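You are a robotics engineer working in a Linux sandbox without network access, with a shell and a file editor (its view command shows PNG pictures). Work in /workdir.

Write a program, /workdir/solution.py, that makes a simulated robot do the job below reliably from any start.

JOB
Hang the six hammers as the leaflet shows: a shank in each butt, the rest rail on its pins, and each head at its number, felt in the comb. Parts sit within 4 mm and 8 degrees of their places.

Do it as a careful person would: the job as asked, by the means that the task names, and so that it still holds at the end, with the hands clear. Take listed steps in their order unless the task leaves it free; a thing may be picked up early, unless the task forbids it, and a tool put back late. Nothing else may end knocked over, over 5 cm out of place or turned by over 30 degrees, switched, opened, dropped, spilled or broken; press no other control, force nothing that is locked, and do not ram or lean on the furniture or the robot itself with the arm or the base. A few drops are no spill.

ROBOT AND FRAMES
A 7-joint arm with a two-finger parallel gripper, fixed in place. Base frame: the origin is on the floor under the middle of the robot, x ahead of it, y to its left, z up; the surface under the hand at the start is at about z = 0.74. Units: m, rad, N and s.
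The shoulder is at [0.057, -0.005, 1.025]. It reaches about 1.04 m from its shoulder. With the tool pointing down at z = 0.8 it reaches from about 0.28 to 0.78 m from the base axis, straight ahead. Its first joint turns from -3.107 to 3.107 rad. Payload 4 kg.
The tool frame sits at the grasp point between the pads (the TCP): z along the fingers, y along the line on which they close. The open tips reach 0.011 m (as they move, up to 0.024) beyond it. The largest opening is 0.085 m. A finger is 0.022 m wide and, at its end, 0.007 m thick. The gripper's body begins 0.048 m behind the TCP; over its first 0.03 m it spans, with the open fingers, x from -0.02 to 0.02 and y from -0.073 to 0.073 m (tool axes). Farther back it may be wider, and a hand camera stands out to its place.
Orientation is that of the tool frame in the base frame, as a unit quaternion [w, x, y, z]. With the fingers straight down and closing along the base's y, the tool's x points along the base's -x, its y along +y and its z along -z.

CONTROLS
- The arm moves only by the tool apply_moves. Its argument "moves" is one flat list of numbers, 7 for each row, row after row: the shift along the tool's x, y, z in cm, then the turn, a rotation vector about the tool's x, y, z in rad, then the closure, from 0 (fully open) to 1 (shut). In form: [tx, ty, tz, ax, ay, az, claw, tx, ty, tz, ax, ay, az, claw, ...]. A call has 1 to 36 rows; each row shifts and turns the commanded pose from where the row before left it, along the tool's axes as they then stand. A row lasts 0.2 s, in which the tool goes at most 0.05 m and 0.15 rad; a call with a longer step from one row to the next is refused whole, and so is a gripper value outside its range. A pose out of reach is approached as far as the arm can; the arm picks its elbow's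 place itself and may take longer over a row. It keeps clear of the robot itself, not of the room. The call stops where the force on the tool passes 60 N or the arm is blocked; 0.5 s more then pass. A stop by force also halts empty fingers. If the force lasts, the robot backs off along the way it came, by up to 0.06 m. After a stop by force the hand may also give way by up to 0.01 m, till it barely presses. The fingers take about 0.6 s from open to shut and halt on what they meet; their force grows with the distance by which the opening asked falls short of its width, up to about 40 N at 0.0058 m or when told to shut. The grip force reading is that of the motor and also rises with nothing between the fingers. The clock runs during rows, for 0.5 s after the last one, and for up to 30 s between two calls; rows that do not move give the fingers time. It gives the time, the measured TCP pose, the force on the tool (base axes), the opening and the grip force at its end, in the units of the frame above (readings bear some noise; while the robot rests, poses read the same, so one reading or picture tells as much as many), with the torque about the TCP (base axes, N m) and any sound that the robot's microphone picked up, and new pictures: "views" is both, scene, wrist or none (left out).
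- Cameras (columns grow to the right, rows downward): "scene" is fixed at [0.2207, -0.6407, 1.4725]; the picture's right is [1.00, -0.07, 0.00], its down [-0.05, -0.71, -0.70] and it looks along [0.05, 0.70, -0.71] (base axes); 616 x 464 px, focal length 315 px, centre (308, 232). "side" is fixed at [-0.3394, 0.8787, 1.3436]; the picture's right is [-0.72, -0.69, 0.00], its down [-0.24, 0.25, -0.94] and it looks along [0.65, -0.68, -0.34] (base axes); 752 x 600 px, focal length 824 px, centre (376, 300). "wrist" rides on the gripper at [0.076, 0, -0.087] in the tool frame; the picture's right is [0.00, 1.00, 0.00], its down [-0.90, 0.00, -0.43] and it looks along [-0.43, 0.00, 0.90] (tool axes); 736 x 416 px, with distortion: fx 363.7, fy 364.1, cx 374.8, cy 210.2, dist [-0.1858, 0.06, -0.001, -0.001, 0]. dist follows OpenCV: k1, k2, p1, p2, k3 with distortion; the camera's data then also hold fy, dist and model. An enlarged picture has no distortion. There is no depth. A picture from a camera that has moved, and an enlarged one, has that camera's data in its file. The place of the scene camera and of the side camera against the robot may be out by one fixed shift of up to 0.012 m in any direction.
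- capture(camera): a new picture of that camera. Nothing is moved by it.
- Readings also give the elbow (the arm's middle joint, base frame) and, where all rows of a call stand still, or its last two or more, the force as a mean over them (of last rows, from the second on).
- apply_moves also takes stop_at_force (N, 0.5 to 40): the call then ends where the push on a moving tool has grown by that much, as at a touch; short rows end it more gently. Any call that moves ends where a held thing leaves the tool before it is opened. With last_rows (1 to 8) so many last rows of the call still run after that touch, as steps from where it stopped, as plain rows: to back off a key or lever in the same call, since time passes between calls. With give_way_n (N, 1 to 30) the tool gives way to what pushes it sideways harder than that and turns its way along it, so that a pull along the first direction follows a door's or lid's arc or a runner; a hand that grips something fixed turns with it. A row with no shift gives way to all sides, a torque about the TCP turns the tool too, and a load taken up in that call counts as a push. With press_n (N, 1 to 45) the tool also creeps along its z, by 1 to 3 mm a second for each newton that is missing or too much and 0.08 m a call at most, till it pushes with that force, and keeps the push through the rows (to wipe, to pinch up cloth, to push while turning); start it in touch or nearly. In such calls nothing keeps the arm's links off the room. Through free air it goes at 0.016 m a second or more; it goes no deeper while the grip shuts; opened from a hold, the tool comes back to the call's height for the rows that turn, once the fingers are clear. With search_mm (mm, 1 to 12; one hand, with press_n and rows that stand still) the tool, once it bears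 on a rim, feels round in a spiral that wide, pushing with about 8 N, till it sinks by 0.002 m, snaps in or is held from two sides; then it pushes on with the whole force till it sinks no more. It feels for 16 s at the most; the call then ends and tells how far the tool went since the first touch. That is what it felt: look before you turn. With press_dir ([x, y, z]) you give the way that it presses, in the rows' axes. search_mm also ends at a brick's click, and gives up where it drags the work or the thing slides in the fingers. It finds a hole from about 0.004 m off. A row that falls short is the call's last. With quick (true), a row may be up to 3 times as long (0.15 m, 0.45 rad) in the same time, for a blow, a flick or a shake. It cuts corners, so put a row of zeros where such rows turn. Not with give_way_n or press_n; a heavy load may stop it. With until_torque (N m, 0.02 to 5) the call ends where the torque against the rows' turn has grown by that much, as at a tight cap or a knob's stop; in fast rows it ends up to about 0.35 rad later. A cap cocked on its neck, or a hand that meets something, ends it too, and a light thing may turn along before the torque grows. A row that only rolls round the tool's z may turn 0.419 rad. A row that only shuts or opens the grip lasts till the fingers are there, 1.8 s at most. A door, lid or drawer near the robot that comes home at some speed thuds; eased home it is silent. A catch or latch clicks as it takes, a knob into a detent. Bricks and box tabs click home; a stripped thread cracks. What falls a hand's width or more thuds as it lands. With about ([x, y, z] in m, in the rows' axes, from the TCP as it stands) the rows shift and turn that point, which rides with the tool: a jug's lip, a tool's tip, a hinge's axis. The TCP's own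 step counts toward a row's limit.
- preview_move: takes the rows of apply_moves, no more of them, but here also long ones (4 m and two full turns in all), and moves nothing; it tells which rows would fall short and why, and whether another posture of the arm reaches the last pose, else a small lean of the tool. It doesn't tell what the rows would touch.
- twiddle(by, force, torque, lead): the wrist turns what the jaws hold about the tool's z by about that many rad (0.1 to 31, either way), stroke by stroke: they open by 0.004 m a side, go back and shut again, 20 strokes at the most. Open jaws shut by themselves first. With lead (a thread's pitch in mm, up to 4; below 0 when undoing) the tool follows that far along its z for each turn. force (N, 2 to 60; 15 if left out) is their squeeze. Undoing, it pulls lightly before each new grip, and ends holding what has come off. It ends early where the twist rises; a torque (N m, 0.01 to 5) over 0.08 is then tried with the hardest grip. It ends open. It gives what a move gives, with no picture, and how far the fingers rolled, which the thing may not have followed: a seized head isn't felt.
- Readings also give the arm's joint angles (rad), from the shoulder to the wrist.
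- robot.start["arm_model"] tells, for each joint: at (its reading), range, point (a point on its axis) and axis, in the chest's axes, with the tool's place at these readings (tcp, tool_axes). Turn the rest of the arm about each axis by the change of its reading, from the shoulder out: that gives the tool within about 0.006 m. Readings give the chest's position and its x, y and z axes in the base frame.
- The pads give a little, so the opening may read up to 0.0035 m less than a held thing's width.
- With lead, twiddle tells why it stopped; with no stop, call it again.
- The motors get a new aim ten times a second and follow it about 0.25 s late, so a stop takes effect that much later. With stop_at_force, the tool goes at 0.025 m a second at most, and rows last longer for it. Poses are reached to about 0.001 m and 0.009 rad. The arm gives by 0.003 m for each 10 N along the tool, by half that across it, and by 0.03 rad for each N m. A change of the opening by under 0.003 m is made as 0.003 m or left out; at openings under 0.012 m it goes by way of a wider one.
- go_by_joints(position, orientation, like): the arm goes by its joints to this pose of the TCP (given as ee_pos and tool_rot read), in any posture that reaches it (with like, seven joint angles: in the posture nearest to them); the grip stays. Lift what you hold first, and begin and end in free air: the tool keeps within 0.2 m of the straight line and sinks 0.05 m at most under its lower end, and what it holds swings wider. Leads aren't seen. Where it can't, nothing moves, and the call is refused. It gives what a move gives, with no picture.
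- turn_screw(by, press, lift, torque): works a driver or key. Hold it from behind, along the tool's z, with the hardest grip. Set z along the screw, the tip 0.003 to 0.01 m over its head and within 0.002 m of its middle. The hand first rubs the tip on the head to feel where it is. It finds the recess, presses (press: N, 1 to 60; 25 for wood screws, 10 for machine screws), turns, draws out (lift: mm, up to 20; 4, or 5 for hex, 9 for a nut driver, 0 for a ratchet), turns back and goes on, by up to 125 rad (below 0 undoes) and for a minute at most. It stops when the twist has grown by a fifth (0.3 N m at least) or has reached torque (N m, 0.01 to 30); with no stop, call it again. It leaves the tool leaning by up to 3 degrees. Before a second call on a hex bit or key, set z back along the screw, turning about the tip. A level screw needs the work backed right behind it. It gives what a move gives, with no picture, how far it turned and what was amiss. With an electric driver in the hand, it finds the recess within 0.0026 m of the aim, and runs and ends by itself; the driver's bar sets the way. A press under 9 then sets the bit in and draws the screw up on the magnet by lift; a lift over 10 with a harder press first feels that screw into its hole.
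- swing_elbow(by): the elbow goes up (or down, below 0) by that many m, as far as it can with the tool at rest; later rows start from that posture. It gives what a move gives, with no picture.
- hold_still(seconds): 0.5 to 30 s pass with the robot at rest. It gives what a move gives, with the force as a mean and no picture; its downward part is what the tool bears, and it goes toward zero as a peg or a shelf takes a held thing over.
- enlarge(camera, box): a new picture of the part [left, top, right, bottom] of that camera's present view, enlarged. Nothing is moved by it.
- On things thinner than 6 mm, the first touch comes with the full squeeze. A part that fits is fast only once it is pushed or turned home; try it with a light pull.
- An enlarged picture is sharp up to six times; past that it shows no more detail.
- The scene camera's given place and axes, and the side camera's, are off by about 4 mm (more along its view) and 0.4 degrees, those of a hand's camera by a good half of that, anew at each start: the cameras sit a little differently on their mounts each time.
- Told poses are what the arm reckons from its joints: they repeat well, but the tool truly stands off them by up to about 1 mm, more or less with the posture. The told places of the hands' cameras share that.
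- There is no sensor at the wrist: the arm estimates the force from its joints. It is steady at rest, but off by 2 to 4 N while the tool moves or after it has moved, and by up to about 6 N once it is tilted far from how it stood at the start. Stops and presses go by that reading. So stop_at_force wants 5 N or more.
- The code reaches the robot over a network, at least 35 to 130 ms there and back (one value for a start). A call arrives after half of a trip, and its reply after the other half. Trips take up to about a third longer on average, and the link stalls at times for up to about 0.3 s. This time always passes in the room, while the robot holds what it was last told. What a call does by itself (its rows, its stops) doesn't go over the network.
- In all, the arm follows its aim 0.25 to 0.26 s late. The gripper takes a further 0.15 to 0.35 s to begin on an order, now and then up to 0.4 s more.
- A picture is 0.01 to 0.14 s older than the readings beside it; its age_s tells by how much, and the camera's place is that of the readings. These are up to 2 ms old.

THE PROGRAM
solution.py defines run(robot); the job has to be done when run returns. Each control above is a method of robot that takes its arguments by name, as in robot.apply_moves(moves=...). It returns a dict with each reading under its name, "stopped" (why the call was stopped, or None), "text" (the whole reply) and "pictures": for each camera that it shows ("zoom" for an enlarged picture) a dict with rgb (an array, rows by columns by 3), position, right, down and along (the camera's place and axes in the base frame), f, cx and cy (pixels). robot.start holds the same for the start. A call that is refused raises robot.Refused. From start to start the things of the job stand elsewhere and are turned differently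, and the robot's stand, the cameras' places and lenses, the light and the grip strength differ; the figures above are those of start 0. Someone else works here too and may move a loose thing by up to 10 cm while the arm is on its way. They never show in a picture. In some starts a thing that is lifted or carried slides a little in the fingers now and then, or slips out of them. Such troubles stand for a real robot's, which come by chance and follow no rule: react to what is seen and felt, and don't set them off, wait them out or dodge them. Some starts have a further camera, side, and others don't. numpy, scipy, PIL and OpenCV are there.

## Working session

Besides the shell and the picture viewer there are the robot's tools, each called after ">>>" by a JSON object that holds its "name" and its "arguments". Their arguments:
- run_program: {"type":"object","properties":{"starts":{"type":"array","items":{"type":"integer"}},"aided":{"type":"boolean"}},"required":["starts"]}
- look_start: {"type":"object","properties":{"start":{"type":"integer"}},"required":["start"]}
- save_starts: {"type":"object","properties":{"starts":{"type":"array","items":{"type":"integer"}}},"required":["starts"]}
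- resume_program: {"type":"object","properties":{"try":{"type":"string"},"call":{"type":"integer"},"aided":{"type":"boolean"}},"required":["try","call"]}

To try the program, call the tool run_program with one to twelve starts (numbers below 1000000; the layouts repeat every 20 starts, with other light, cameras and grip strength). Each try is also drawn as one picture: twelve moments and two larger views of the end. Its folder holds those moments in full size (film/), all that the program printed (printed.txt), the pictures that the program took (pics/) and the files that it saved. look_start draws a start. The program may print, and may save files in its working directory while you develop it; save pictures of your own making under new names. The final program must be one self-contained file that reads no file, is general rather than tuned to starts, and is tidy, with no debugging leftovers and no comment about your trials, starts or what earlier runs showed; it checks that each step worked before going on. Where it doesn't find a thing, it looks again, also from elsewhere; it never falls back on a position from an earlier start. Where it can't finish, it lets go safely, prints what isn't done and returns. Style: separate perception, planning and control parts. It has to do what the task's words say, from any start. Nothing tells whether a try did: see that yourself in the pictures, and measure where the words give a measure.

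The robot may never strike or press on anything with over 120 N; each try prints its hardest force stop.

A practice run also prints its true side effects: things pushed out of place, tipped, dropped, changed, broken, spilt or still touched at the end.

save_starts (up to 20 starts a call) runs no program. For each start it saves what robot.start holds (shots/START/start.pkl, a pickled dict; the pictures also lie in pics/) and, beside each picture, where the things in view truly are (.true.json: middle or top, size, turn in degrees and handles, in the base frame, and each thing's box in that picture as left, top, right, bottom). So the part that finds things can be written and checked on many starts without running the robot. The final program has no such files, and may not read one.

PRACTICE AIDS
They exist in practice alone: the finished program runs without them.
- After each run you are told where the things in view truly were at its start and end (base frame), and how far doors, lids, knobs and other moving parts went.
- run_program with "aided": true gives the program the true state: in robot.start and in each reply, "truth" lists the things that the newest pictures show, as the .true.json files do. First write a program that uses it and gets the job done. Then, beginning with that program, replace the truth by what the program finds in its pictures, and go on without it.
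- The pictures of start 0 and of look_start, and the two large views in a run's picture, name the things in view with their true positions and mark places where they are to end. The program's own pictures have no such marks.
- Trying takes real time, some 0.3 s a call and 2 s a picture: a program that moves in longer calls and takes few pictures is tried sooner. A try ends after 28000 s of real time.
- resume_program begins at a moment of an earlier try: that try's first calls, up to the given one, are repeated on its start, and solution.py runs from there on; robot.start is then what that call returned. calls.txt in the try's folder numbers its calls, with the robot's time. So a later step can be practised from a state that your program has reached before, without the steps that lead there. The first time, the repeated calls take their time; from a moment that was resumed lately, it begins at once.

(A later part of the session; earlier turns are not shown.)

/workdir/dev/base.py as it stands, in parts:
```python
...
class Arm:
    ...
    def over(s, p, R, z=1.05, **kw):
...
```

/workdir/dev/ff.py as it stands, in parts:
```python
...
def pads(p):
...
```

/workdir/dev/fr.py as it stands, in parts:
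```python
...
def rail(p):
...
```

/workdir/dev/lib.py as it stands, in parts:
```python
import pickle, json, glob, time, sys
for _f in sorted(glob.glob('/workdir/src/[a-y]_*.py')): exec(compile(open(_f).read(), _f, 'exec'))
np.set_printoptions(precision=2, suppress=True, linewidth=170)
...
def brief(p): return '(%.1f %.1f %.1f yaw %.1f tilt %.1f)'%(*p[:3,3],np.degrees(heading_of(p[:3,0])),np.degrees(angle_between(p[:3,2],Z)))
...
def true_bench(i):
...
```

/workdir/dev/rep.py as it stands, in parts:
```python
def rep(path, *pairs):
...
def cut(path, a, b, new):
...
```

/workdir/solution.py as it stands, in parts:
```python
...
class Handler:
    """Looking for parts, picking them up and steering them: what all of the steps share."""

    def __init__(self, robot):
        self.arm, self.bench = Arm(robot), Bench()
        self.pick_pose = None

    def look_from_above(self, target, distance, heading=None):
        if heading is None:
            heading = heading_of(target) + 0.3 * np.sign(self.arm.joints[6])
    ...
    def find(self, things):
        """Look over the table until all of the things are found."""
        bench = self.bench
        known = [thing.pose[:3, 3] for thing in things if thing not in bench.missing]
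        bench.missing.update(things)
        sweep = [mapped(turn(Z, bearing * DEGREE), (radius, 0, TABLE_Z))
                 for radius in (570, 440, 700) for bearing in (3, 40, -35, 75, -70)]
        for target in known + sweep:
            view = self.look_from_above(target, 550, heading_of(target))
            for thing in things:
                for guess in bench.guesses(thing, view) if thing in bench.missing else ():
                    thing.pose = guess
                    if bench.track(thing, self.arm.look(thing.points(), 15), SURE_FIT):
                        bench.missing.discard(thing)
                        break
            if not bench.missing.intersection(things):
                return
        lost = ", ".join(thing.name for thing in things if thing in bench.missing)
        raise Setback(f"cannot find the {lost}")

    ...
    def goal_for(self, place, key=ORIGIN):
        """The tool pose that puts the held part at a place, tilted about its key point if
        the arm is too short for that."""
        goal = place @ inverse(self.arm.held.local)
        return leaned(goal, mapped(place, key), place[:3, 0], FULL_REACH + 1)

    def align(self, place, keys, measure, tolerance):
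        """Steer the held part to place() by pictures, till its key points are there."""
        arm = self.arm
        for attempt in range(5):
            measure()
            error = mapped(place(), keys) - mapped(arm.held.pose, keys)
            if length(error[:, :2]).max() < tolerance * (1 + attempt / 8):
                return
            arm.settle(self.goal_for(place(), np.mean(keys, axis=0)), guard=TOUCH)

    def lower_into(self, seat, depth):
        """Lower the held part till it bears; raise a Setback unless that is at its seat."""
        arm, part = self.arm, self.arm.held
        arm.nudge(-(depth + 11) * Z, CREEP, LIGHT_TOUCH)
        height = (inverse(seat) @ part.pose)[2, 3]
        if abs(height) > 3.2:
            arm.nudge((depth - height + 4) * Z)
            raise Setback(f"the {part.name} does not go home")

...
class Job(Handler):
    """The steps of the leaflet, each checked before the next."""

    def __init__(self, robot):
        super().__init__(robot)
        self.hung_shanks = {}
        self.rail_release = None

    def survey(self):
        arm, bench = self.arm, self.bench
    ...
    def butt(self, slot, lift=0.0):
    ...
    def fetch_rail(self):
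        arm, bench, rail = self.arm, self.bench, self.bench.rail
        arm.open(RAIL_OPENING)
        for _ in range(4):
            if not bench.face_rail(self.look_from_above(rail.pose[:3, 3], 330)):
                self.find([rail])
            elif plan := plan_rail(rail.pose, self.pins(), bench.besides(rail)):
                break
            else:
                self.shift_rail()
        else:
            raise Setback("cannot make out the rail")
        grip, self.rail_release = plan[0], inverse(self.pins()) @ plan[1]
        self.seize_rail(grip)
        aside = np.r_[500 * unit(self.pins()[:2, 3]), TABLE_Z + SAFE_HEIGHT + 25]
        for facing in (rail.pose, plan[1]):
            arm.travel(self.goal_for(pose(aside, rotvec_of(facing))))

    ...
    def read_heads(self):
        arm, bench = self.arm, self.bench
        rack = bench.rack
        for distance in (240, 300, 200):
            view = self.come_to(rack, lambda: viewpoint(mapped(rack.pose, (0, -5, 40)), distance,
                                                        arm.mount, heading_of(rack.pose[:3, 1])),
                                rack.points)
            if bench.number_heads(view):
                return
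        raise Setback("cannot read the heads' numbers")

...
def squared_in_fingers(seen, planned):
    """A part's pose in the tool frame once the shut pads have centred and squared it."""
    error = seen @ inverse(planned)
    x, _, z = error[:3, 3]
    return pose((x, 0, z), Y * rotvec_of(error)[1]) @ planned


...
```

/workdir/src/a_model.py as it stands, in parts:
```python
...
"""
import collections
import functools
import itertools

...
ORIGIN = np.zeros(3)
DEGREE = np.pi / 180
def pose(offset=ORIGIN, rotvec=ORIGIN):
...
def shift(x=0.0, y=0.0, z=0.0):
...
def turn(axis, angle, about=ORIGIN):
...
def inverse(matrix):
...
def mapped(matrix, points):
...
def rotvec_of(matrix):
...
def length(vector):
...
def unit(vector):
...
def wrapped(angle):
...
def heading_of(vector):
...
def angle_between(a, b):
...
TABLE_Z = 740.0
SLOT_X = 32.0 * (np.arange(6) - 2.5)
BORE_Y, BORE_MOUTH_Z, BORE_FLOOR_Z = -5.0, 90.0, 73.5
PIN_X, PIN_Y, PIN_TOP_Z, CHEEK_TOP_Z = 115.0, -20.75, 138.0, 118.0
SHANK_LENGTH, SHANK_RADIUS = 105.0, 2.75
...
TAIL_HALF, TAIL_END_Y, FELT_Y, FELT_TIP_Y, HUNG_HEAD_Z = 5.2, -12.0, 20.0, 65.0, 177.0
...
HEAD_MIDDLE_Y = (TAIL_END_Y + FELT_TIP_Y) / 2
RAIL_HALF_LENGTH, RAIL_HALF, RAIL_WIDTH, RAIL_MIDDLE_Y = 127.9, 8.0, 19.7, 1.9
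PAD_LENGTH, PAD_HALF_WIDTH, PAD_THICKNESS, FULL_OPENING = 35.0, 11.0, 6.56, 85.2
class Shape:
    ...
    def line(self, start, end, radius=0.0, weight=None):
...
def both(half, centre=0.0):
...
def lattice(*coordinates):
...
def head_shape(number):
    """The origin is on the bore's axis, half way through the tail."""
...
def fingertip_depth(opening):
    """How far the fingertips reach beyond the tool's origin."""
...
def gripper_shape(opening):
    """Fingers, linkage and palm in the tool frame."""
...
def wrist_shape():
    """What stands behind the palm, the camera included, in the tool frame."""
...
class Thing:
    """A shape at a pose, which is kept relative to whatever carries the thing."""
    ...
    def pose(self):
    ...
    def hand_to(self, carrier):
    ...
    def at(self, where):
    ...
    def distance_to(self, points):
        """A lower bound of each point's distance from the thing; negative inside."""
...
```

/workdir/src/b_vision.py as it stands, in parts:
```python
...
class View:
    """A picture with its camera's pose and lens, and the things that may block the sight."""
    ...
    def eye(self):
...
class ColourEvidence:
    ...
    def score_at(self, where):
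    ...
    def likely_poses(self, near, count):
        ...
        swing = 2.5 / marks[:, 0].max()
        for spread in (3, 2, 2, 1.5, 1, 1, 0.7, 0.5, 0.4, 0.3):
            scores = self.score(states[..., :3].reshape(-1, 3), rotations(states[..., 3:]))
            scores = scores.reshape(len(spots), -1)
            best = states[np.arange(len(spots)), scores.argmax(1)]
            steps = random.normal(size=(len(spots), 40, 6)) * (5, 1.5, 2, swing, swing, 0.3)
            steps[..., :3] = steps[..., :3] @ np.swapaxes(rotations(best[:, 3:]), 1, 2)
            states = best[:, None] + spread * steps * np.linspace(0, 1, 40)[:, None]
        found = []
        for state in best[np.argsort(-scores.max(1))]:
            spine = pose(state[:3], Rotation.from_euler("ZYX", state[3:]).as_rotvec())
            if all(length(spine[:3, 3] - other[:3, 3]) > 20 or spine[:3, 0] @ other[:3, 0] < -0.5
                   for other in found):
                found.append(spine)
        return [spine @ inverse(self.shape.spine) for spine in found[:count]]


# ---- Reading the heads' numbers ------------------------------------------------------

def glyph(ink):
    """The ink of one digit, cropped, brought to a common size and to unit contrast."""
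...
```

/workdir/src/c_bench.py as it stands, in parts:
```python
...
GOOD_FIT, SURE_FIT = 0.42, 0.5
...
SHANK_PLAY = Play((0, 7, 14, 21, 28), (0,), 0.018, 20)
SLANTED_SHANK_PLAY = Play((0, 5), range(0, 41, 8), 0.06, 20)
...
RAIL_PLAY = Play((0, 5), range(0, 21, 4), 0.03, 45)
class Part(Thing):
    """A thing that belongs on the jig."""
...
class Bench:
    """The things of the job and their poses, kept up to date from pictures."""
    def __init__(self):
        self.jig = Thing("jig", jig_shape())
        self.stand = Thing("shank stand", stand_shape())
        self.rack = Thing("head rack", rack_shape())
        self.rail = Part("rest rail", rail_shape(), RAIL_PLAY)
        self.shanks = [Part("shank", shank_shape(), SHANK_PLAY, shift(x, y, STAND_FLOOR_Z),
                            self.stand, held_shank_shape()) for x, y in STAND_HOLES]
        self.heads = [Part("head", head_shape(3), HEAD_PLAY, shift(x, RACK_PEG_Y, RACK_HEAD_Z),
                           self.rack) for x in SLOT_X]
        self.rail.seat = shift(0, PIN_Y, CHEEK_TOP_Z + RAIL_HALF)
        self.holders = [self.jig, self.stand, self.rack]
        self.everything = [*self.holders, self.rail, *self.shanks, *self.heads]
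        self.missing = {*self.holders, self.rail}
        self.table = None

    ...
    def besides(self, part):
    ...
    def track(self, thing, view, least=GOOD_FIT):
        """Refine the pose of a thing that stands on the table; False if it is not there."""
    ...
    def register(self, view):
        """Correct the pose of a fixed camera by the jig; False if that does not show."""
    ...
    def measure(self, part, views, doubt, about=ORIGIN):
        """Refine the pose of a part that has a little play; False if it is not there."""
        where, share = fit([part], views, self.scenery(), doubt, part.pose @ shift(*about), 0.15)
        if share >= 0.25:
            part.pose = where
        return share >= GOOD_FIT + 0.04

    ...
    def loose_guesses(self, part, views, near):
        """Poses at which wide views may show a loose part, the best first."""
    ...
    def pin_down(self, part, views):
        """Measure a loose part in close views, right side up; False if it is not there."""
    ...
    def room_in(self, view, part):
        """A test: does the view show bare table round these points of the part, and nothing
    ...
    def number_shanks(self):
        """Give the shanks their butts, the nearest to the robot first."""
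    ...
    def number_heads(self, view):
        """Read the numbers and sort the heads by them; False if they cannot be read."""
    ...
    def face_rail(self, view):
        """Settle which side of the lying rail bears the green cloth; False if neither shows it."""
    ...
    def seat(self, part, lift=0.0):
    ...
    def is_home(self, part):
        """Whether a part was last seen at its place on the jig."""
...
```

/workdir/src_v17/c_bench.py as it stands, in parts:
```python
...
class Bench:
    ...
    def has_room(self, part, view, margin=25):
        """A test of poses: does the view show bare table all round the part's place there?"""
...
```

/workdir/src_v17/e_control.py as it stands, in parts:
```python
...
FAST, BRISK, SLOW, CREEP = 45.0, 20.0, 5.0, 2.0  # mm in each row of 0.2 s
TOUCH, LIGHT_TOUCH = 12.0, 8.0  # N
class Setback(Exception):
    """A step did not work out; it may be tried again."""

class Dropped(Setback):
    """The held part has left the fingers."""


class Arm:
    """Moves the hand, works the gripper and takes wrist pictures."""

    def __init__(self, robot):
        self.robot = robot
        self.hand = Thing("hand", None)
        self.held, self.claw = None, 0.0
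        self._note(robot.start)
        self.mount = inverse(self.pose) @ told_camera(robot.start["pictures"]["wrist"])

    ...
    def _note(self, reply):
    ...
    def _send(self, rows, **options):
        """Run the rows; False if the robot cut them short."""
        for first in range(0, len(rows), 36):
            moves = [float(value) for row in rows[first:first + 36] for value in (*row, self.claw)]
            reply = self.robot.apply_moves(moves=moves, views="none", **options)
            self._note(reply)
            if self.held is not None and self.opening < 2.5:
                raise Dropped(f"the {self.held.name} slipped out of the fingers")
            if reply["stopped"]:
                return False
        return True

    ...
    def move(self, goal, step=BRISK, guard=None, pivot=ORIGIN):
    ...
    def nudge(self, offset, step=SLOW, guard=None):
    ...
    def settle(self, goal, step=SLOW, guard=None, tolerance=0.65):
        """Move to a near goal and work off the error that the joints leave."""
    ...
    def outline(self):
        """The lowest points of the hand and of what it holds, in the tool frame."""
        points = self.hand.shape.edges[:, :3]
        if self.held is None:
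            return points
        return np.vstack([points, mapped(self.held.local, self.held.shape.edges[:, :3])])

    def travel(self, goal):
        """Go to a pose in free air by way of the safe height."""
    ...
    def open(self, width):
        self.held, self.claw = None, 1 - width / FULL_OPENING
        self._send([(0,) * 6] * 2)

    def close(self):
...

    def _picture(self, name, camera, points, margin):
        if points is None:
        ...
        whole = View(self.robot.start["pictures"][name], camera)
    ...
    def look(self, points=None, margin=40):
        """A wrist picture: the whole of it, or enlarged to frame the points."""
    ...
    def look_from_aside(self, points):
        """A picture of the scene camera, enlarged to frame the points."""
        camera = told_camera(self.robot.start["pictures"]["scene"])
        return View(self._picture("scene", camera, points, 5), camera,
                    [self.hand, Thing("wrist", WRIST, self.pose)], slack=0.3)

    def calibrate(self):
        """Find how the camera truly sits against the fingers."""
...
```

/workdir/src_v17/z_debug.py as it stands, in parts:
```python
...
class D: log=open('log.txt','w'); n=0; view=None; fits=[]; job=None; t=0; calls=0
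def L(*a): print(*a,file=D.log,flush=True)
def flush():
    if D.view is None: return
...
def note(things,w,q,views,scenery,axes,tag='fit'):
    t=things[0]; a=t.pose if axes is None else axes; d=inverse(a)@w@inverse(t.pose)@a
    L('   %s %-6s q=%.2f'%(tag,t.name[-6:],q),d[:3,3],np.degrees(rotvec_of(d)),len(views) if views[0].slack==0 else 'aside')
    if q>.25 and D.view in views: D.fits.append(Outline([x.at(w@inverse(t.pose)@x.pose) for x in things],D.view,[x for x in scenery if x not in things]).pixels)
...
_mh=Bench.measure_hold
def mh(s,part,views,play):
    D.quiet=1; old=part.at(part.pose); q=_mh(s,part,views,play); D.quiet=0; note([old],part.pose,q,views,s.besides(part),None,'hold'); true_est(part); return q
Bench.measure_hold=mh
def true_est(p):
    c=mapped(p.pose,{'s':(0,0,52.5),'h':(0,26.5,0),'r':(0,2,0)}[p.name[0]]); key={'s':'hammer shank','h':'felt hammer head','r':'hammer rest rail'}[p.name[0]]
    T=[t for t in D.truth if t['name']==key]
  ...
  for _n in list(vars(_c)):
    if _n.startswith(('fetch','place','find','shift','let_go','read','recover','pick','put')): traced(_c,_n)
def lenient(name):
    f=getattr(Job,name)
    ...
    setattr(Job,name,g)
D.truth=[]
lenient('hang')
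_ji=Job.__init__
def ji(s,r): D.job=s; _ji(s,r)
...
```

```bash
cd /workdir; cat > /tmp/e2.py <<'E'
exec(open('/workdir/dev/rep.py').read())
cut('b_vision.py','        found = []\n        for state in best','\n\n# ---- Reading the heads','''        found, centres = [], np.array([points.mean(0) for _, points in self.core])
        for state in best[np.argsort(-scores.max(1))]:
            spine = pose(state[:3], Rotation.from_euler("ZYX", state[3:]).as_rotvec())
            if all(length(mapped(spine - other, centres)).max() > 20 for other in found):
                found.append(spine)
        return [spine @ inverse(self.shape.spine) for spine in found[:count]]
''')
rep('c_bench.py','''        part.pose = where
        return share >= SURE_FIT and''','''        height = part.at(where).points()[:, 2].min() - TABLE_Z
        part.pose = shift(z=-height * (height < 4)) @ where
        return share >= SURE_FIT and''')
E
python /tmp/e2.py; cat > src/d_plan.py <<'E'

# ======================================================================================
# Planning
# ======================================================================================

SHOULDER = np.array([60.0, 0.0, 1025.0])
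UPPER_ARM, FOREARM, WRIST_TO_TOOL = 420.8, 314.4, 309.5
LEAST_REACH, EASY_REACH, FULL_REACH = 280.0, 708.0, 730.0
GREATEST_LEAN = 63 * DEGREE
SAFE_HEIGHT = 200.0  # over the table, for the lowest point of the hand and what it holds
WRIST = wrist_shape()

# Fingers down, closing along x, with the camera on the -y side.
HAND_DOWN = turn(unit(X - Y), np.pi)

RAIL_GRIP_X = 99.0

# The tool's pose in a part's frame, the width between the shut pads, and the open gap.
Grip = collections.namedtuple("Grip", "tool width opening")

# A line across a part on which the pads can close, and how far below it they are to reach.
Handle = collections.namedtuple("Handle", "point across width bite")
SHANK_HANDLE = Handle(96 * Z, X, 2 * SHANK_RADIUS, 2.3)
HEAD_HANDLES = [Handle(HEAD_MIDDLE_Y * Y, Y, FELT_TIP_Y - TAIL_END_Y, 4.7),
                Handle(6 * Y, X, 2 * TAIL_HALF, 4.7), Handle(6 * Y, Z, 2 * TAIL_HALF, 4.7)]
RAIL_HANDLES = [Handle(x * X + RAIL_MIDDLE_Y * Y, *rest)
                for x in (0, -50, 50, -RAIL_GRIP_X, RAIL_GRIP_X)
                for rest in ((Y, RAIL_WIDTH, 6.0), (Z, 2 * RAIL_HALF, -2.0))]


# ---- The arm -------------------------------------------------------------------------

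def wrist_offset(tool):
    return tool[:3, 3] - WRIST_TO_TOOL * tool[:3, 2] - SHOULDER


def stretch(tool):
    """The distance from shoulder to wrist that a tool pose asks for."""
    return length(wrist_offset(tool))


def lean_of(tool):
    return np.arccos(np.clip(-tool[2, 2], -1, 1))


def forearm(tool):
    """The direction of the forearm in the tool frame, with the elbow up."""
    span, outward = min(stretch(tool), FULL_REACH), unit(wrist_offset(tool))
    along = (UPPER_ARM ** 2 - FOREARM ** 2 + span ** 2) / (2 * span)
    rise = np.sqrt(max(UPPER_ARM ** 2 - along ** 2, 0))
    return unit((span - along) * outward - rise * unit(Z - outward[2] * outward)) @ tool[:3, :3]


def strain_of(tools):
    """The cost of tool poses for the arm: a long reach, or a wrist nearly straight or folded."""
    spans = [stretch(tool) for tool in tools]
    if not LEAST_REACH < min(spans) <= max(spans) <= FULL_REACH:
        return np.inf
    if max(lean_of(tool) for tool in tools) > GREATEST_LEAN:
        return np.inf
    bends = [abs(np.arccos(forearm(tool)[2]) / DEGREE - 62) for tool in tools]
    return 0.5 * max(0.0, max(spans) - EASY_REACH) + max(0.0, max(bends) - 45)


def twist_between(start, goal):
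    """The part of the turn from one tool pose to another that is a roll about the fingers."""
    _, _, z, w = Rotation.from_matrix(start[:3, :3].T @ goal[:3, :3]).as_quat()
    return wrapped(2 * np.arctan2(z, w))


def feasible_twist(start, goal, last_joint):
    """The roll to the goal, the long way round if the last joint would else meet its stop."""
    twist = twist_between(start, goal)
    expected = last_joint + wrapped(heading_of(forearm(start)) - last_joint) - twist
    expected += wrapped(heading_of(forearm(goal)) - expected)
    slack = 0.3 if stretch(goal) < 640 else 0.04
    return twist + 2 * np.pi * np.sign(expected) * (abs(expected) > np.pi + slack)


# ---- Waypoints -----------------------------------------------------------------------

def between(start, goal, pivot, step, twist=None):
    """Tool poses from start to goal, on which the pivot (tool frame) moves in a straight line."""
    short = twist_between(start, goal)
    twist = short if twist is None else twist
    swing = rotvec_of(inverse(start) @ goal @ turn(Z, -short))
    first, last = mapped(start, pivot), mapped(goal, pivot)
    angle = np.hypot(length(swing), twist)
    count = int(max((length(last - first) + angle * length(pivot)) / step, angle / 0.14)) + 1
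    poses = []
    for part in np.arange(1, count + 1) / count:
        turned = start @ pose(rotvec=part * swing) @ turn(Z, part * twist)
        poses.append(shift(*(first + part * (last - first) - mapped(turned, pivot))) @ turned)
    return poses


def leaned(tool, about, axis=None, reach=EASY_REACH + 8):
    """The tool pose, leant toward the robot about a point as little as brings it in reach."""
    axis = unit(np.cross(Z, about - SHOULDER)) if axis is None else axis
    if stretch(tool) <= reach:
        return tool
    options = [turn(axis, angle * DEGREE, about) @ tool
               for angle in sorted(range(-60, 61), key=abs)]
    return min(options, key=lambda option: max(stretch(option), reach))


def raised(tool, outline):
    """The tool pose at which the outline (points in the tool frame) is at a safe height."""
    points = mapped(tool, outline)
    lift = shift(z=max(0.0, TABLE_Z + SAFE_HEIGHT - points[:, 2].min()))
    return leaned(lift @ tool, mapped(lift, points[points[:, 2].argmin()]))


def backed(tool, distance):
    """The tool pose drawn upward in the plane of the pads."""
    across = tool[:3, 1]
    return shift(*distance * unit(Z - across * across[2])) @ tool


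def viewpoint(target, distance, mount, heading, tilt=ORIGIN):
    """A tool pose from which the camera sees the target, clear of the fingers."""
    tool = turn(Z, heading - np.pi / 2) @ pose(rotvec=tilt) @ HAND_DOWN
    sight = tool[:3, :3] @ unit(Z - 0.3 * X)
    tool = shift(*(target - distance * sight - mapped(tool, mount[:3, 3]))) @ tool
    return leaned(tool, target)


# ---- Grips ---------------------------------------------------------------------------

def hand_at(tool, opening):
    return [Thing("gripper", gripper_shape(round(opening)), tool), Thing("wrist", WRIST, tool)]


def hand_points(tool, opening):
    return np.vstack([part.points() for part in hand_at(tool, opening)])


def clearance(tool, opening, scenery):
    """The least distance of the hand from the scenery; it may come right down to the table."""
    hand, points = hand_at(tool, opening), hand_points(tool, opening)
    low, high = points.min(0) - 15, points.max(0) + 15
    gaps = [points[:, 2].min() - TABLE_Z + 4]
    for thing in scenery:
        near = thing.points()
        near = near[((near > low) & (near < high)).all(1)]
        if len(near):
            level = points[points[:, 2] < near[:, 2].max() + 15]
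            gaps.append(thing.distance_to(level).min(initial=15))
            gaps += [part.distance_to(near).min() for part in hand]
    return min(gaps)


def can_approach(tool, opening, scenery):
    return all(clearance(backed(tool, way), opening, scenery) > -1 for way in (0, 20, 50))


def cheapest(options, cost, acceptable):
    """The option of least finite cost among the acceptable ones, or None."""
    options = list(options)
    ranked = sorted((cost(option), index) for index, option in enumerate(options))
    return next((options[index] for price, index in ranked
                 if np.isfinite(price) and acceptable(options[index])), None)


def pinch(point, pitch, depth):
    """A tool pose from above that puts the tool's axis, depth along it, at the point.

    With a positive pitch (degrees) the hand leans to the camera's side.
    """
    return shift(*point) @ turn(X, pitch * DEGREE) @ HAND_DOWN @ shift(z=-depth)


def corner_grip(where, handle, lean, side=1):
    """A grip from above on a part at any pose, by the lowest corners of the leaning pads."""
    across = side * handle.across
    up = unit(where[2, :3] - across * (across @ where[2, :3]))
    frame = np.eye(4)
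    frame[:3] = np.column_stack([across, np.cross(up, across), up, handle.point - handle.bite * up])
    tool = frame @ pinch(ORIGIN, lean, fingertip_depth(handle.width))
    return Grip(tool @ shift(-np.sign(lean) * PAD_HALF_WIDTH), handle.width,
                min(handle.width + 14, FULL_OPENING))


def plan_standing_shank(standing, seat, scenery):
    """A shank's pose, turned about its axis to suit the hand, its grip and its seat; or None."""
    def grip(pitch):
        return Grip(pinch((0, 0, 85), pitch, 9), 2 * SHANK_RADIUS, 19)

    def tools(pitch):
        return [shift(z=lift) @ seat @ grip(pitch).tool for lift in (0, 22)]

    pitch = cheapest(range(-30, 46, 2), lambda pitch: abs(pitch) + strain_of(tools(pitch)),
                     lambda pitch: all(clearance(tool, 16, scenery) > 1 for tool in tools(pitch)))
    if pitch is None:
        return None
    bearing = heading_of(standing[:3, 3] - SHOULDER) - heading_of(seat[:3, 3] - SHOULDER)
    spin = heading_of(seat[:3, 0]) + bearing - heading_of(standing[:3, 0])
    return standing @ turn(Z, spin), grip(pitch), seat


def plan_fallen_shank(lying, seat, scenery):
    """The same for a shank that has fallen over: the hand leans at the table and at the butt."""
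    ends = [lying, lying @ turn(Y, np.pi, SHANK_LENGTH / 2 * Z)]
    ends = [where @ turn(Z, heading_of(where[2, :2]) + np.pi / 2) for where in ends]
    takes = [(where, corner_grip(where, SHANK_HANDLE, lean))
             for where in ends for lean in range(-55, 1, 5)]
    takes = [(where, grip) for where, grip in takes
             if can_approach(where @ grip.tool, grip.opening, scenery)]

    def tools(option):
        where, grip, turned = option
        return [where @ grip.tool, turned @ grip.tool, shift(z=22) @ turned @ grip.tool]

    def cost(option):
        return strain_of(tools(option)) + max(map(lean_of, tools(option))) / DEGREE

    options = [(*take, seat @ turn(Z, spin * DEGREE)) for take in takes for spin in range(0, 360, 15)]
    return cheapest(options, cost,
                    lambda option: all(clearance(tool, 16, scenery) > 3 for tool in tools(option)[1:]))


def plan_head(lying, seat, scenery):
    """The least pitched grip that takes a head from where it is to its seat, or None."""
    def grip(option):
        pitch, lift = option
        return Grip(pinch((0, 2, lift), pitch, 9), 2 * TAIL_HALF, 19)

    def tools(option):
        return [where @ grip(option).tool for where in (lying, seat, shift(z=12) @ seat)]

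    option = cheapest(itertools.product(range(-30, 46, 2), (0, 3, 6, 9)),
                      lambda option: abs(option[0]) + 10 * option[1] + strain_of(tools(option)),
                      lambda option: all(clearance(tool, 18, scenery) > 1 for tool in tools(option)))
    return None if option is None else grip(option)


def rail_grip(end, pitch):
    """A grip toward one end of the rail, with the camera on the side of that end."""
    tip = (end * RAIL_GRIP_X, RAIL_MIDDLE_Y, 2 - RAIL_HALF + PAD_HALF_WIDTH * np.sin(pitch * DEGREE))
    tool = shift(*tip) @ turn(Z, end * np.pi / 2) @ pinch(ORIGIN, pitch, fingertip_depth(RAIL_WIDTH))
    return Grip(tool, RAIL_WIDTH, 36)


def plan_rail(lying, seat, scenery):
    """The rail's grip, and where to let go of it on the pins (in the seat's frame); or None."""
    def plan(option):
        end, pitch, roll = option
        return rail_grip(end, pitch), shift(z=7) @ turn(X, roll * DEGREE)

    def cost(option):
        grip, release = plan(option)
        tools = [shift(z=25) @ lying @ grip.tool, shift(z=16) @ seat @ release @ grip.tool]
        nearness = length(mapped(seat, grip.tool[:3, 3])[:2]) / 50
        return abs(option[1] - 15) / 5 + 2 * abs(option[2]) + nearness + strain_of(tools)

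    def acceptable(option):
        grip, release = plan(option)
        return (clearance(lying @ grip.tool, grip.opening, scenery) > 2
                and clearance(seat @ release @ grip.tool, 27, scenery) > 1)

    option = cheapest(itertools.product((-1, 1), range(0, 41, 5), range(-8, 9, 2)), cost, acceptable)
    return None if option is None else plan(option)


# ---- Laying a part down anew ---------------------------------------------------------

def table_places():
    """Frames all over the near part of the table."""
    return [pose((x, y, TABLE_Z), Z * yaw * DEGREE)
            for x, y, yaw in lattice(range(380, 741, 40), range(-400, 401, 40), range(0, 360, 30))]


def plan_shift(part, handles, rolls, places, scenery, has_room, usable=lambda place: True):
    """A grip, and the tool pose at which to let go, that lay a part on one of the places,
    rolled from upright by as few degrees as can be; or None."""
    ways = []
    for handle, lean, side in itertools.product(handles, (-55, -45, -30, -15, 0, 45, 55), (-1, 1)):
        grip = corner_grip(part.pose, handle, lean, side)
        take = part.pose @ grip.tool
        price = strain_of([take, backed(take, 30)]) + length(handle.point) / 20
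        if np.isfinite(price) and can_approach(take, grip.opening, scenery):
            for roll in rolls:
                rest = turn(X, roll * DEGREE) @ inverse(part.shape.spine)
                lowest = min(part.at(rest).points()[:, 2].min() + 1,
                             hand_points(rest @ grip.tool, grip.width + 6)[:, 2].min() - 1)
                rest = shift(z=-lowest) @ rest
                lean = max(lean_of(take), lean_of(rest @ grip.tool))
                if lean < GREATEST_LEAN:
                    ways.append((price + 2 * abs(roll) + 8 * lean, grip, rest))
    ways.sort(key=lambda way: way[0])

    def cost(option):
        (price, grip, rest), place = option
        tool = place @ rest @ grip.tool
        return (price + length(place[:2, 3] - part.spine[:2, 3]) / 30
                + 2 * angle_between(place[:3, 0], part.spine[:3, 0])
                + strain_of([tool, backed(tool, 30)]))

    def acceptable(option):
        (_, grip, rest), place = option
        tool = place @ rest @ grip.tool
        return (has_room(part.at(place @ rest).points(), hand_points(tool, grip.opening))
                and can_approach(tool, grip.opening, scenery) and usable(place))

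    for way in ways[:24]:
        if option := cheapest([(way, place) for place in places], cost, acceptable):
            (_, grip, rest), place = option
            return grip, place @ rest @ grip.tool
    return None


def plan_rail_shift(rail, seat, scenery, has_room):
    """For a rail that lies on its side, against something, or where its right end is too far."""
    final = min((rail_grip(end, 15).tool for end in (-1, 1)), key=lambda tool: stretch(seat @ tool))
    places = [place for place in table_places() if stretch(shift(z=60) @ place @ final) < EASY_REACH]
    return plan_shift(rail, RAIL_HANDLES, (0, -32, 32, -90, 90), places, scenery, has_room,
                      lambda place: plan_rail(place @ shift(z=RAIL_HALF), seat, scenery) is not None)


def plan_head_shift(head, scenery, has_room):
    """For a fallen head: taken end to end, it can be rolled by a quarter turn at a time."""
    places = [place for place in table_places() if length(place[:2, 3]) < 660
              and angle_between(place[:2, 0], place[:2, 3]) < 35 * DEGREE]
    return plan_shift(head, HEAD_HANDLES, (0, -90, 90, 180), places, scenery, has_room)

E
cat > /tmp/e3.py <<'E'
exec(open('/workdir/dev/rep.py').read())
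rep('e_control.py',
'''class Dropped(Setback):
    """The held part has left the fingers."""
''','''class Lost(Setback):
    """The part at hand is not where it should be."""
''',
'''        self.held, self.claw = None, 0.0
''','''        self.held, self.claw, self.grip_width = None, 0.0, 0.0
''',
'''            reply = self.robot.apply_moves(moves=moves, views="none", **options)
            self._note(reply)
            if self.held is not None and self.opening < 2.5:
                raise Dropped(f"the {self.held.name} slipped out of the fingers")
''','''            reply = self.robot.apply_moves(moves=moves, views="none", **options)
            self._note(reply)
            if self.held is not None and self.opening < self.grip_width - 3:
                raise Lost(f"{self.release(None).name} slipped out of the fingers")
''',
'''        """The lowest points of the hand and of what it holds, in the tool frame."""
        points = self.hand.shape.edges[:, :3]
        if self.held is None:
            return points
        return np.vstack([points, mapped(self.held.local, self.held.shape.edges[:, :3])])
''','''        """Points of the hand, and of what it holds should that slip, in the tool frame."""
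        points = hand_points(np.eye(4), self.opening)
        if self.held is None:
            return points
        held = mapped(self.held.local, self.held.shape.edges[:, :3])
        return np.vstack([points, held, held + self.held.play.sag * Z])
''',
'''        self.held, self.claw = None, 1 - width / FULL_OPENING
        self._send([(0,) * 6] * 2)
''','''        self.claw = max(0.0, 1 - width / FULL_OPENING)
        self._send([(0,) * 6] * 2)
''',
'''    def _picture(''','''    def take(self, part):
        part.hand_to(self.hand, held=True)
        self.held, self.grip_width = part, self.opening

    def release(self, carrier):
        part, self.held = self.held, None
        part.hand_to(carrier)
        return part

    def _picture(''',
'''        return View(self._picture("scene", camera, points, 5), camera,
                    [self.hand, Thing("wrist", WRIST, self.pose)], slack=0.3)
''','''        picture = self._picture("scene", camera, points, 5)
        return View(picture, camera, hand_at(self.pose, self.opening), slack=0.3)
''')
s=open('/workdir/src/e_control.py').read().rstrip('\n')+'\n\n'; open('/workdir/src/e_control.py','w').write(s)
E
python /tmp/e3.py; cat > src/f_job.py <<'E'

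# ======================================================================================
# The job
# ======================================================================================

TRIES = 8
SWEEP = [mapped(turn(Z, bearing * DEGREE), (radius, 0, TABLE_Z))
         for radius in (570, 440, 700) for bearing in (3, 40, -35, 75, -70)]


class Handler:
    """Looking for parts, picking them up and steering them: what all of the steps share."""

    def __init__(self, robot):
        self.arm, self.bench = Arm(robot), Bench()
        self.taken_from, self.first_hold = None, None

    # ---- Looking ---------------------------------------------------------------------

    def look_from_above(self, target, distance, heading=None, tilt=ORIGIN, points=None):
        arm = self.arm
        if heading is None:
            heading = heading_of(target) + 0.3 * np.sign(arm.joints[6])
        arm.travel(raised(viewpoint(target, distance, arm.mount, heading, tilt), arm.outline()))
        return arm.look(points)

    def look_around(self, target, distance, points=None):
        """Pictures of a place from three directions."""
        pitch = 0.35 if length(target[:2]) > 540 else -0.35
        heading = heading_of(target) + 0.3 * np.sign(self.arm.joints[6])
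        return [self.look_from_above(target, distance, heading, tilt, points)
                for tilt in (0.42 * Y, pitch * X, -0.42 * Y)]

    def find(self, things):
        """Look over the table until all of these things, which stand on it, are found."""
        bench = self.bench
        last_seen = {thing: thing.pose for thing in things if thing not in bench.missing}
        bench.missing.update(things)

        def guesses(thing, view):
            if thing in last_seen:
                yield last_seen[thing]
            yield from bench.guesses(thing, view)

        for target in [where[:3, 3] for where in last_seen.values()] + SWEEP:
            view = self.look_from_above(target, 550, heading_of(target))
            for thing in things:
                for guess in guesses(thing, view) if thing in bench.missing else ():
                    thing.pose = guess
                    if bench.track(thing, self.arm.look(thing.points(), 15), SURE_FIT):
                        bench.missing.discard(thing)
                        break
            if not bench.missing.intersection(things):
                return
        lost = ", ".join(thing.name for thing in things if thing in bench.missing)
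        raise Setback(f"cannot find the {lost}")

    def search(self, part):
        """Look for a part that may lie anyhow, first where it was last, then all over."""
        bench, last = self.bench, part.spine[:3, 3] * (1, 1, 0) + TABLE_Z * Z
        self.arm.travel(raised(self.arm.pose, self.arm.outline()))
        self.arm.open(FULL_OPENING)
        self.find(bench.holders)
        for target in [last, *SWEEP]:
            for guess in bench.loose_guesses(part, self.look_around(target, 450), target):
                part.pose = guess
                if bench.pin_down(part, self.look_around(part.spine[:3, 3], 330, part.points())):
                    bench.missing.discard(part)
                    return
        part.pose = shift(*last)
        raise Unfindable(f"cannot find {part.name}")

    def come_to(self, thing, station, focus=None):
        """Go to station(), a tool pose by the thing, and see that the thing is still there."""
        for _ in range(3):
            self.arm.travel(station())
            view = self.arm.look(None if focus is None else focus())
            if self.bench.track(thing, view):
                return view
            if thing not in self.bench.holders:
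                raise Lost(f"{thing.name} is no longer where it lay")
            self.find([thing])
        raise Setback(f"cannot make out the {thing.name}")

    def look_at_jig(self, points=None):
        view = self.arm.look(points)
        if not self.bench.track(self.bench.jig, view):
            raise Setback("the jig is no longer where it stood")
        return view

    def both_views(self, part, wrist_view):
        """A wrist picture of a part at the jig and, if the jig shows there, one from aside."""
        aside = self.arm.look_from_aside(np.vstack([part.points(), self.bench.jig.points()]))
        return [wrist_view, aside] if self.bench.register(aside) else [wrist_view]

    def measure_hold(self, wrist_view):
        part = self.arm.held
        self.bench.measure_hold(part, self.both_views(part, wrist_view))

    # ---- Taking and putting ----------------------------------------------------------

    def come_over(self, part, grip, height, focus=None):
        """Bring the open fingers over a part and look at it there."""
        self.arm.open(grip.opening)
        return self.come_to(part.carrier or part, lambda: backed(part.pose @ grip.tool, height), focus)

    def seize(self, part, grip, lift):
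        """Go down over a part, shut the fingers, check that they hold it, and lift it."""
        arm = self.arm
        goal = backed(part.pose @ grip.tool, -2.0 * (part.carrier is None))
        lowest = hand_points(goal, grip.width)[:, 2].min()
        goal = shift(z=max(0.0, TABLE_Z + 0.5 - lowest)) @ goal
        above = backed(goal, length(arm.pose[:3, 3] - goal[:3, 3]))
        if arm.settle(above, tolerance=0.8) and arm.move(goal, SLOW, TOUCH):
            arm.settle(goal, guard=TOUCH, tolerance=0.8)
        if length(arm.pose[:3, 3] - goal[:3, 3]) > 6:
            arm.move(above)
            raise Lost(f"something is in the way of {part.name}")
        arm.close()
        if abs(arm.opening - grip.width) > 2.2:
            arm.open(grip.opening)
            arm.move(above)
            raise Lost(f"the fingers missed {part.name}")
        self.taken_from = Thing("spot", None, part.local, part.carrier)
        arm.take(part)
        part.local = self.first_hold = squared_in_fingers(part.local, inverse(grip.tool))
        arm.nudge(lift * Z, SLOW, TOUCH)

    def goal_for(self, place, key=ORIGIN):
        """The tool pose that puts the held part at a place, tilted about its key point if
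        the arm is too short for that."""
        goal = place @ inverse(self.arm.held.local)
        axis = unit(np.cross(Z, place[:3, 3] - SHOULDER))
        if self.arm.held is self.bench.rail:
            axis = place[:3, 0]
        return leaned(goal, mapped(place, key), axis, FULL_REACH + 1)

    def check_hold(self, place, opening):
        """Put the held part back if it has slipped so far that the hand cannot place it."""
        part, goal = self.arm.held, self.goal_for(place)
        tilt = length(rotvec_of(inverse(place) @ goal @ part.local))
        if tilt > 3.5 * DEGREE or clearance(goal, opening, self.bench.besides(part)) < -1:
            self.put_back()
            raise Lost(f"{part.name} has slipped in the fingers")

    def align(self, place, keys, measure, tolerance):
        """Steer the held part to place() by pictures, till its key points are there."""
        arm = self.arm
        for attempt in range(5):
            measure()
            error = mapped(place(), keys) - mapped(arm.held.pose, keys)
            if length(error[:, :2]).max() < tolerance * (1 + attempt / 8):
                return
            arm.settle(self.goal_for(place(), np.mean(keys, axis=0)), guard=TOUCH)

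    def lower_into(self, seat, depth):
        """Lower the held part till it bears; raise a Setback unless that is at its seat."""
        arm, part = self.arm, self.arm.held
        arm.nudge(-(depth + 11) * Z, CREEP, LIGHT_TOUCH)
        height = (inverse(seat) @ part.pose)[2, 3]
        if abs(height) > 3.2:
            arm.nudge((depth - height + 4) * Z)
            raise Setback(f"{part.name} does not go home")

    def let_go(self, carrier, opening, rise):
        arm = self.arm
        arm.release(carrier)
        arm.open(opening)
        arm.move(backed(arm.pose, rise), SLOW, TOUCH)

    def lay_down(self, goal):
        """Set the held part down gently at a tool pose; it has to be looked for again."""
        arm = self.arm
        arm.travel(shift(z=30) @ goal)
        arm.settle(shift(z=14) @ goal, guard=TOUCH, tolerance=0.5)
        arm.move(goal, CREEP, LIGHT_TOUCH)
        self.bench.missing.add(arm.held)
        self.let_go(None, arm.opening + 7, 35)

    def put_back(self):
        """Return the held part to where it was taken from."""
        spot, scenery = self.taken_from, self.bench.besides(self.arm.held)

        def goal():
            level = self.goal_for(spot.pose)
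            return level if clearance(level, 19, scenery) > -1 else spot.pose @ inverse(self.first_hold)

        if spot.carrier is not None:
            self.come_to(spot.carrier, lambda: raised(goal(), self.arm.outline()))
        self.lay_down(goal())

    def shift_part(self, part, planner):
        """Lay a part down so that the hand can take it as it must."""
        near = part.spine[:3, 3]
        view = self.look_from_above(np.r_[520 * unit(near[:2] * (1, 0.6)), TABLE_Z], 550)
        plan = planner(self.bench.besides(part), self.bench.room_in(view, part))
        if plan is None:
            raise Unfindable(f"cannot get at {part.name}")
        grip, release = plan
        self.come_over(part, grip, 35)
        self.seize(part, grip, 20)
        self.lay_down(release)


class Job(Handler):
    """The steps of the leaflet, each checked before the next."""

    def __init__(self, robot):
        super().__init__(robot)
        self.rail_release = None

    def survey(self):
        arm, bench = self.arm, self.bench
        arm.open(40)
        for target in SWEEP:
            if arm.calibrate():
                break
            self.look_from_above(target, 450)
        self.find([*bench.holders, bench.rail])
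        bench.number_shanks()
        self.read_heads()

    def read_heads(self):
        arm, rack = self.arm, self.bench.rack

        def station(distance):
            target = mapped(rack.pose, (0, -5, 40))
            return viewpoint(target, distance, arm.mount, heading_of(rack.pose[:3, 1]))

        for distance in (240, 300, 200):
            view = self.come_to(rack, functools.partial(station, distance), rack.points)
            if self.bench.number_heads(view):
                return
        raise Setback("cannot read the heads' numbers")

    # ---- Shanks ----------------------------------------------------------------------

    def fetch_shank(self, shank):
        bench, standing = self.bench, shank.pose[2, 2] > 0.9
        planner = plan_standing_shank if standing else plan_fallen_shank
        plan = planner(shank.pose, bench.jig.pose @ shift(*shank.seat[:3, 3]), bench.besides(shank))
        if plan is None:
            raise Unfindable(f"cannot get at {shank.name} or its butt")
        shank.pose, grip, seat = plan
        shank.seat = inverse(bench.jig.pose) @ seat
        shank.play = SHANK_PLAY if standing else SLANTED_SHANK_PLAY
        view = self.come_over(shank, grip, 50 if standing else 35, (shank.carrier or shank).points)
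        if not bench.measure(shank, [view], (0.3, 0.3, 0.3, 0.02, 0.02, 1e-4), 12 * Z):
            raise Lost(f"{shank.name} is no longer where it was")
        self.seize(shank, grip, 28)

    def place_shank(self, shank):
        arm, bench = self.arm, self.bench
        hover = BORE_MOUTH_Z - BORE_FLOOR_Z + 3

        def goal(lift):
            return self.goal_for(bench.seat(shank, lift))

        def measure():
            self.measure_hold(self.look_at_jig(shank.points()))

        self.come_to(bench.jig, lambda: raised(goal(0), arm.outline()))
        measure()
        arm.move(goal(hover + 28), pivot=shank.local[:3, 3])
        measure()
        arm.settle(goal(hover), guard=TOUCH)
        self.align(lambda: bench.seat(shank, hover), [ORIGIN], measure, 0.8)
        self.lower_into(bench.seat(shank), hover)
        self.let_go(bench.jig, 16, 44)
        shank.pose = bench.seat(shank)
        self.check(shank, shank.points(), (0.2, 0.2, 1.5, 0.012, 0.012, 1e-4), 8 * Z)

    # ---- Rail ------------------------------------------------------------------------

    def fetch_rail(self, rail):
        arm, bench = self.arm, self.bench
        if rail.pose[2, 2] > 0.9:
            arm.open(36)
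            if not bench.face_rail(self.look_from_above(rail.pose[:3, 3], 330)):
                raise Lost("cannot make out the rail")
        plan = plan_rail(rail.pose, bench.seat(rail), bench.besides(rail))
        if plan is None:
            return self.shift_part(rail, functools.partial(plan_rail_shift, rail, bench.seat(rail)))
        grip, self.rail_release = plan
        lying = rail.pose
        self.come_over(rail, grip, 25)
        self.seize(rail, grip, 20)
        bearing = unit(lying[:2, 3] + bench.jig.pose[:2, 3])
        turning_place = np.r_[520 * bearing, TABLE_Z + SAFE_HEIGHT + RAIL_PLAY.sag + 10]
        for facing in (lying, bench.seat(rail)):
            arm.travel(self.goal_for(pose(turning_place, Z * heading_of(facing[:3, 0]))))

    def place_rail(self, rail):
        arm, bench = self.arm, self.bench
        holes = [(x, 0, -RAIL_HALF) for x in both(PIN_X)]

        def place(lift, standoff=0.0):
            return bench.seat(rail) @ shift(0, -standoff, lift) @ self.rail_release

        def station():
            high = place(76 + RAIL_PLAY.sag, 7)
            return leaned(self.goal_for(high), high[:3, 3], high[:3, 0])

        def measure():
            self.measure_hold(self.look_at_jig())

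        self.measure_hold(self.come_to(bench.jig, station))
        self.check_hold(place(0), 27)
        arm.move(self.goal_for(place(65, 7)), pivot=rail.local[:3, 3])
        measure()
        arm.move(self.goal_for(place(30, 6)), SLOW, TOUCH, rail.local[:3, 3])
        measure()
        arm.settle(self.goal_for(place(17)), guard=TOUCH)
        self.align(lambda: place(17), holes, measure, 0.8)
        arm.nudge(-17 * Z, CREEP, TOUCH)
        measure()
        if length(mapped(place(0) - rail.pose, holes)).max() > 5:
            arm.nudge(22 * Z)
            raise Setback("the rail does not go on its pins")
        self.let_go(bench.jig, 27, 30)
        rail.pose = bench.seat(rail)
        self.check(rail, None, (0.5, 0.5, 3, 0.01, 0.02, 0.003))

    # ---- Heads -----------------------------------------------------------------------

    def fetch_head(self, head):
        bench = self.bench
        grip = plan_head(head.pose, bench.seat(head), bench.besides(head))
        if grip is None:
            return self.shift_part(head, functools.partial(plan_head_shift, head))
        view = self.come_over(head, grip, 38, lambda: mapped(head.pose, [(-60, -30, -20), (60, 50, 10)]))
        if not bench.measure(head, [view], (0.4, 0.4, 0.3, 0.015, 0.015, 0.03)):
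            raise Lost(f"{head.name} is no longer where it was")
        self.seize(head, grip, 22)

    def place_head(self, head):
        arm, bench = self.arm, self.bench
        shank = bench.shanks[bench.heads.index(head)]
        entry, mouth = BORE_FLOOR_Z + SHANK_LENGTH + TAIL_HALF - HUNG_HEAD_Z, -TAIL_HALF * Z

        def on_shank(lift=0.0, back=0.0):
            x, y, _ = mapped(inverse(bench.jig.pose) @ shank.pose, SHANK_LENGTH * Z)
            return bench.jig.pose @ shift(x, y + back, HUNG_HEAD_Z + lift)

        def goal(lift, back=0.0):
            return self.goal_for(on_shank(entry + lift, back), mouth)

        def with_shank():
            return np.vstack([head.points(), shank.points()])

        def measure():
            self.measure_hold(arm.look(np.vstack([head.points(), mapped(shank.pose, [90 * Z])]), 8))

        self.measure_hold(self.come_to(bench.jig, lambda: raised(goal(0), arm.outline())))
        self.check_hold(on_shank(), 18)
        arm.move(goal(26, max(0.0, 2 - 35 * head.local[2, 1])), pivot=head.local[:3, 3])
        views = self.both_views(head, self.look_at_jig(with_shank()))
        shank.pose = bench.seat(shank)
        bench.measure(shank, views, (0.15, 0.15, 0.2, 0.012, 0.012, 1e-4), 8 * Z)
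        bench.measure_hold(head, views)
        arm.move(goal(8), SLOW, TOUCH)
        arm.settle(goal(2.5), guard=TOUCH, tolerance=0.5)
        self.align(lambda: on_shank(entry + 2.5), [mouth], measure, 0.6)
        self.lower_into(on_shank(), entry + 2.5)
        self.let_go(bench.jig, 18, 36)
        head.pose = on_shank()
        self.check(head, with_shank(), (1, 1, 1.5, 0.03, 0.02, 0.03))

    # ---- The whole -------------------------------------------------------------------

    def check(self, part, points, doubt, about=ORIGIN):
        """See that a part that has just been let go sits at its place."""
        bench = self.bench
        bench.missing.add(part)
        views = self.both_views(part, self.look_at_jig(points))
        bench.missing.discard(part)
        if not (bench.measure(part, views, doubt, about) and bench.is_home(part)):
            raise Lost(f"{part.name} does not sit at its place")

    def hang(self, part, fetch, place):
        """Fetch a part and place it, again after each setback, till it is seen at its place."""
        bench = self.bench
        for _ in range(TRIES):
            try:
                if part in bench.missing:
                    part.hand_to(None)
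                    self.search(part)
                if bench.is_home(part) and self.arm.held is None:
                    return part.hand_to(bench.jig)
                if self.arm.held is None:
                    fetch(part)
                if self.arm.held is part:
                    return place(part)
            except Lost:
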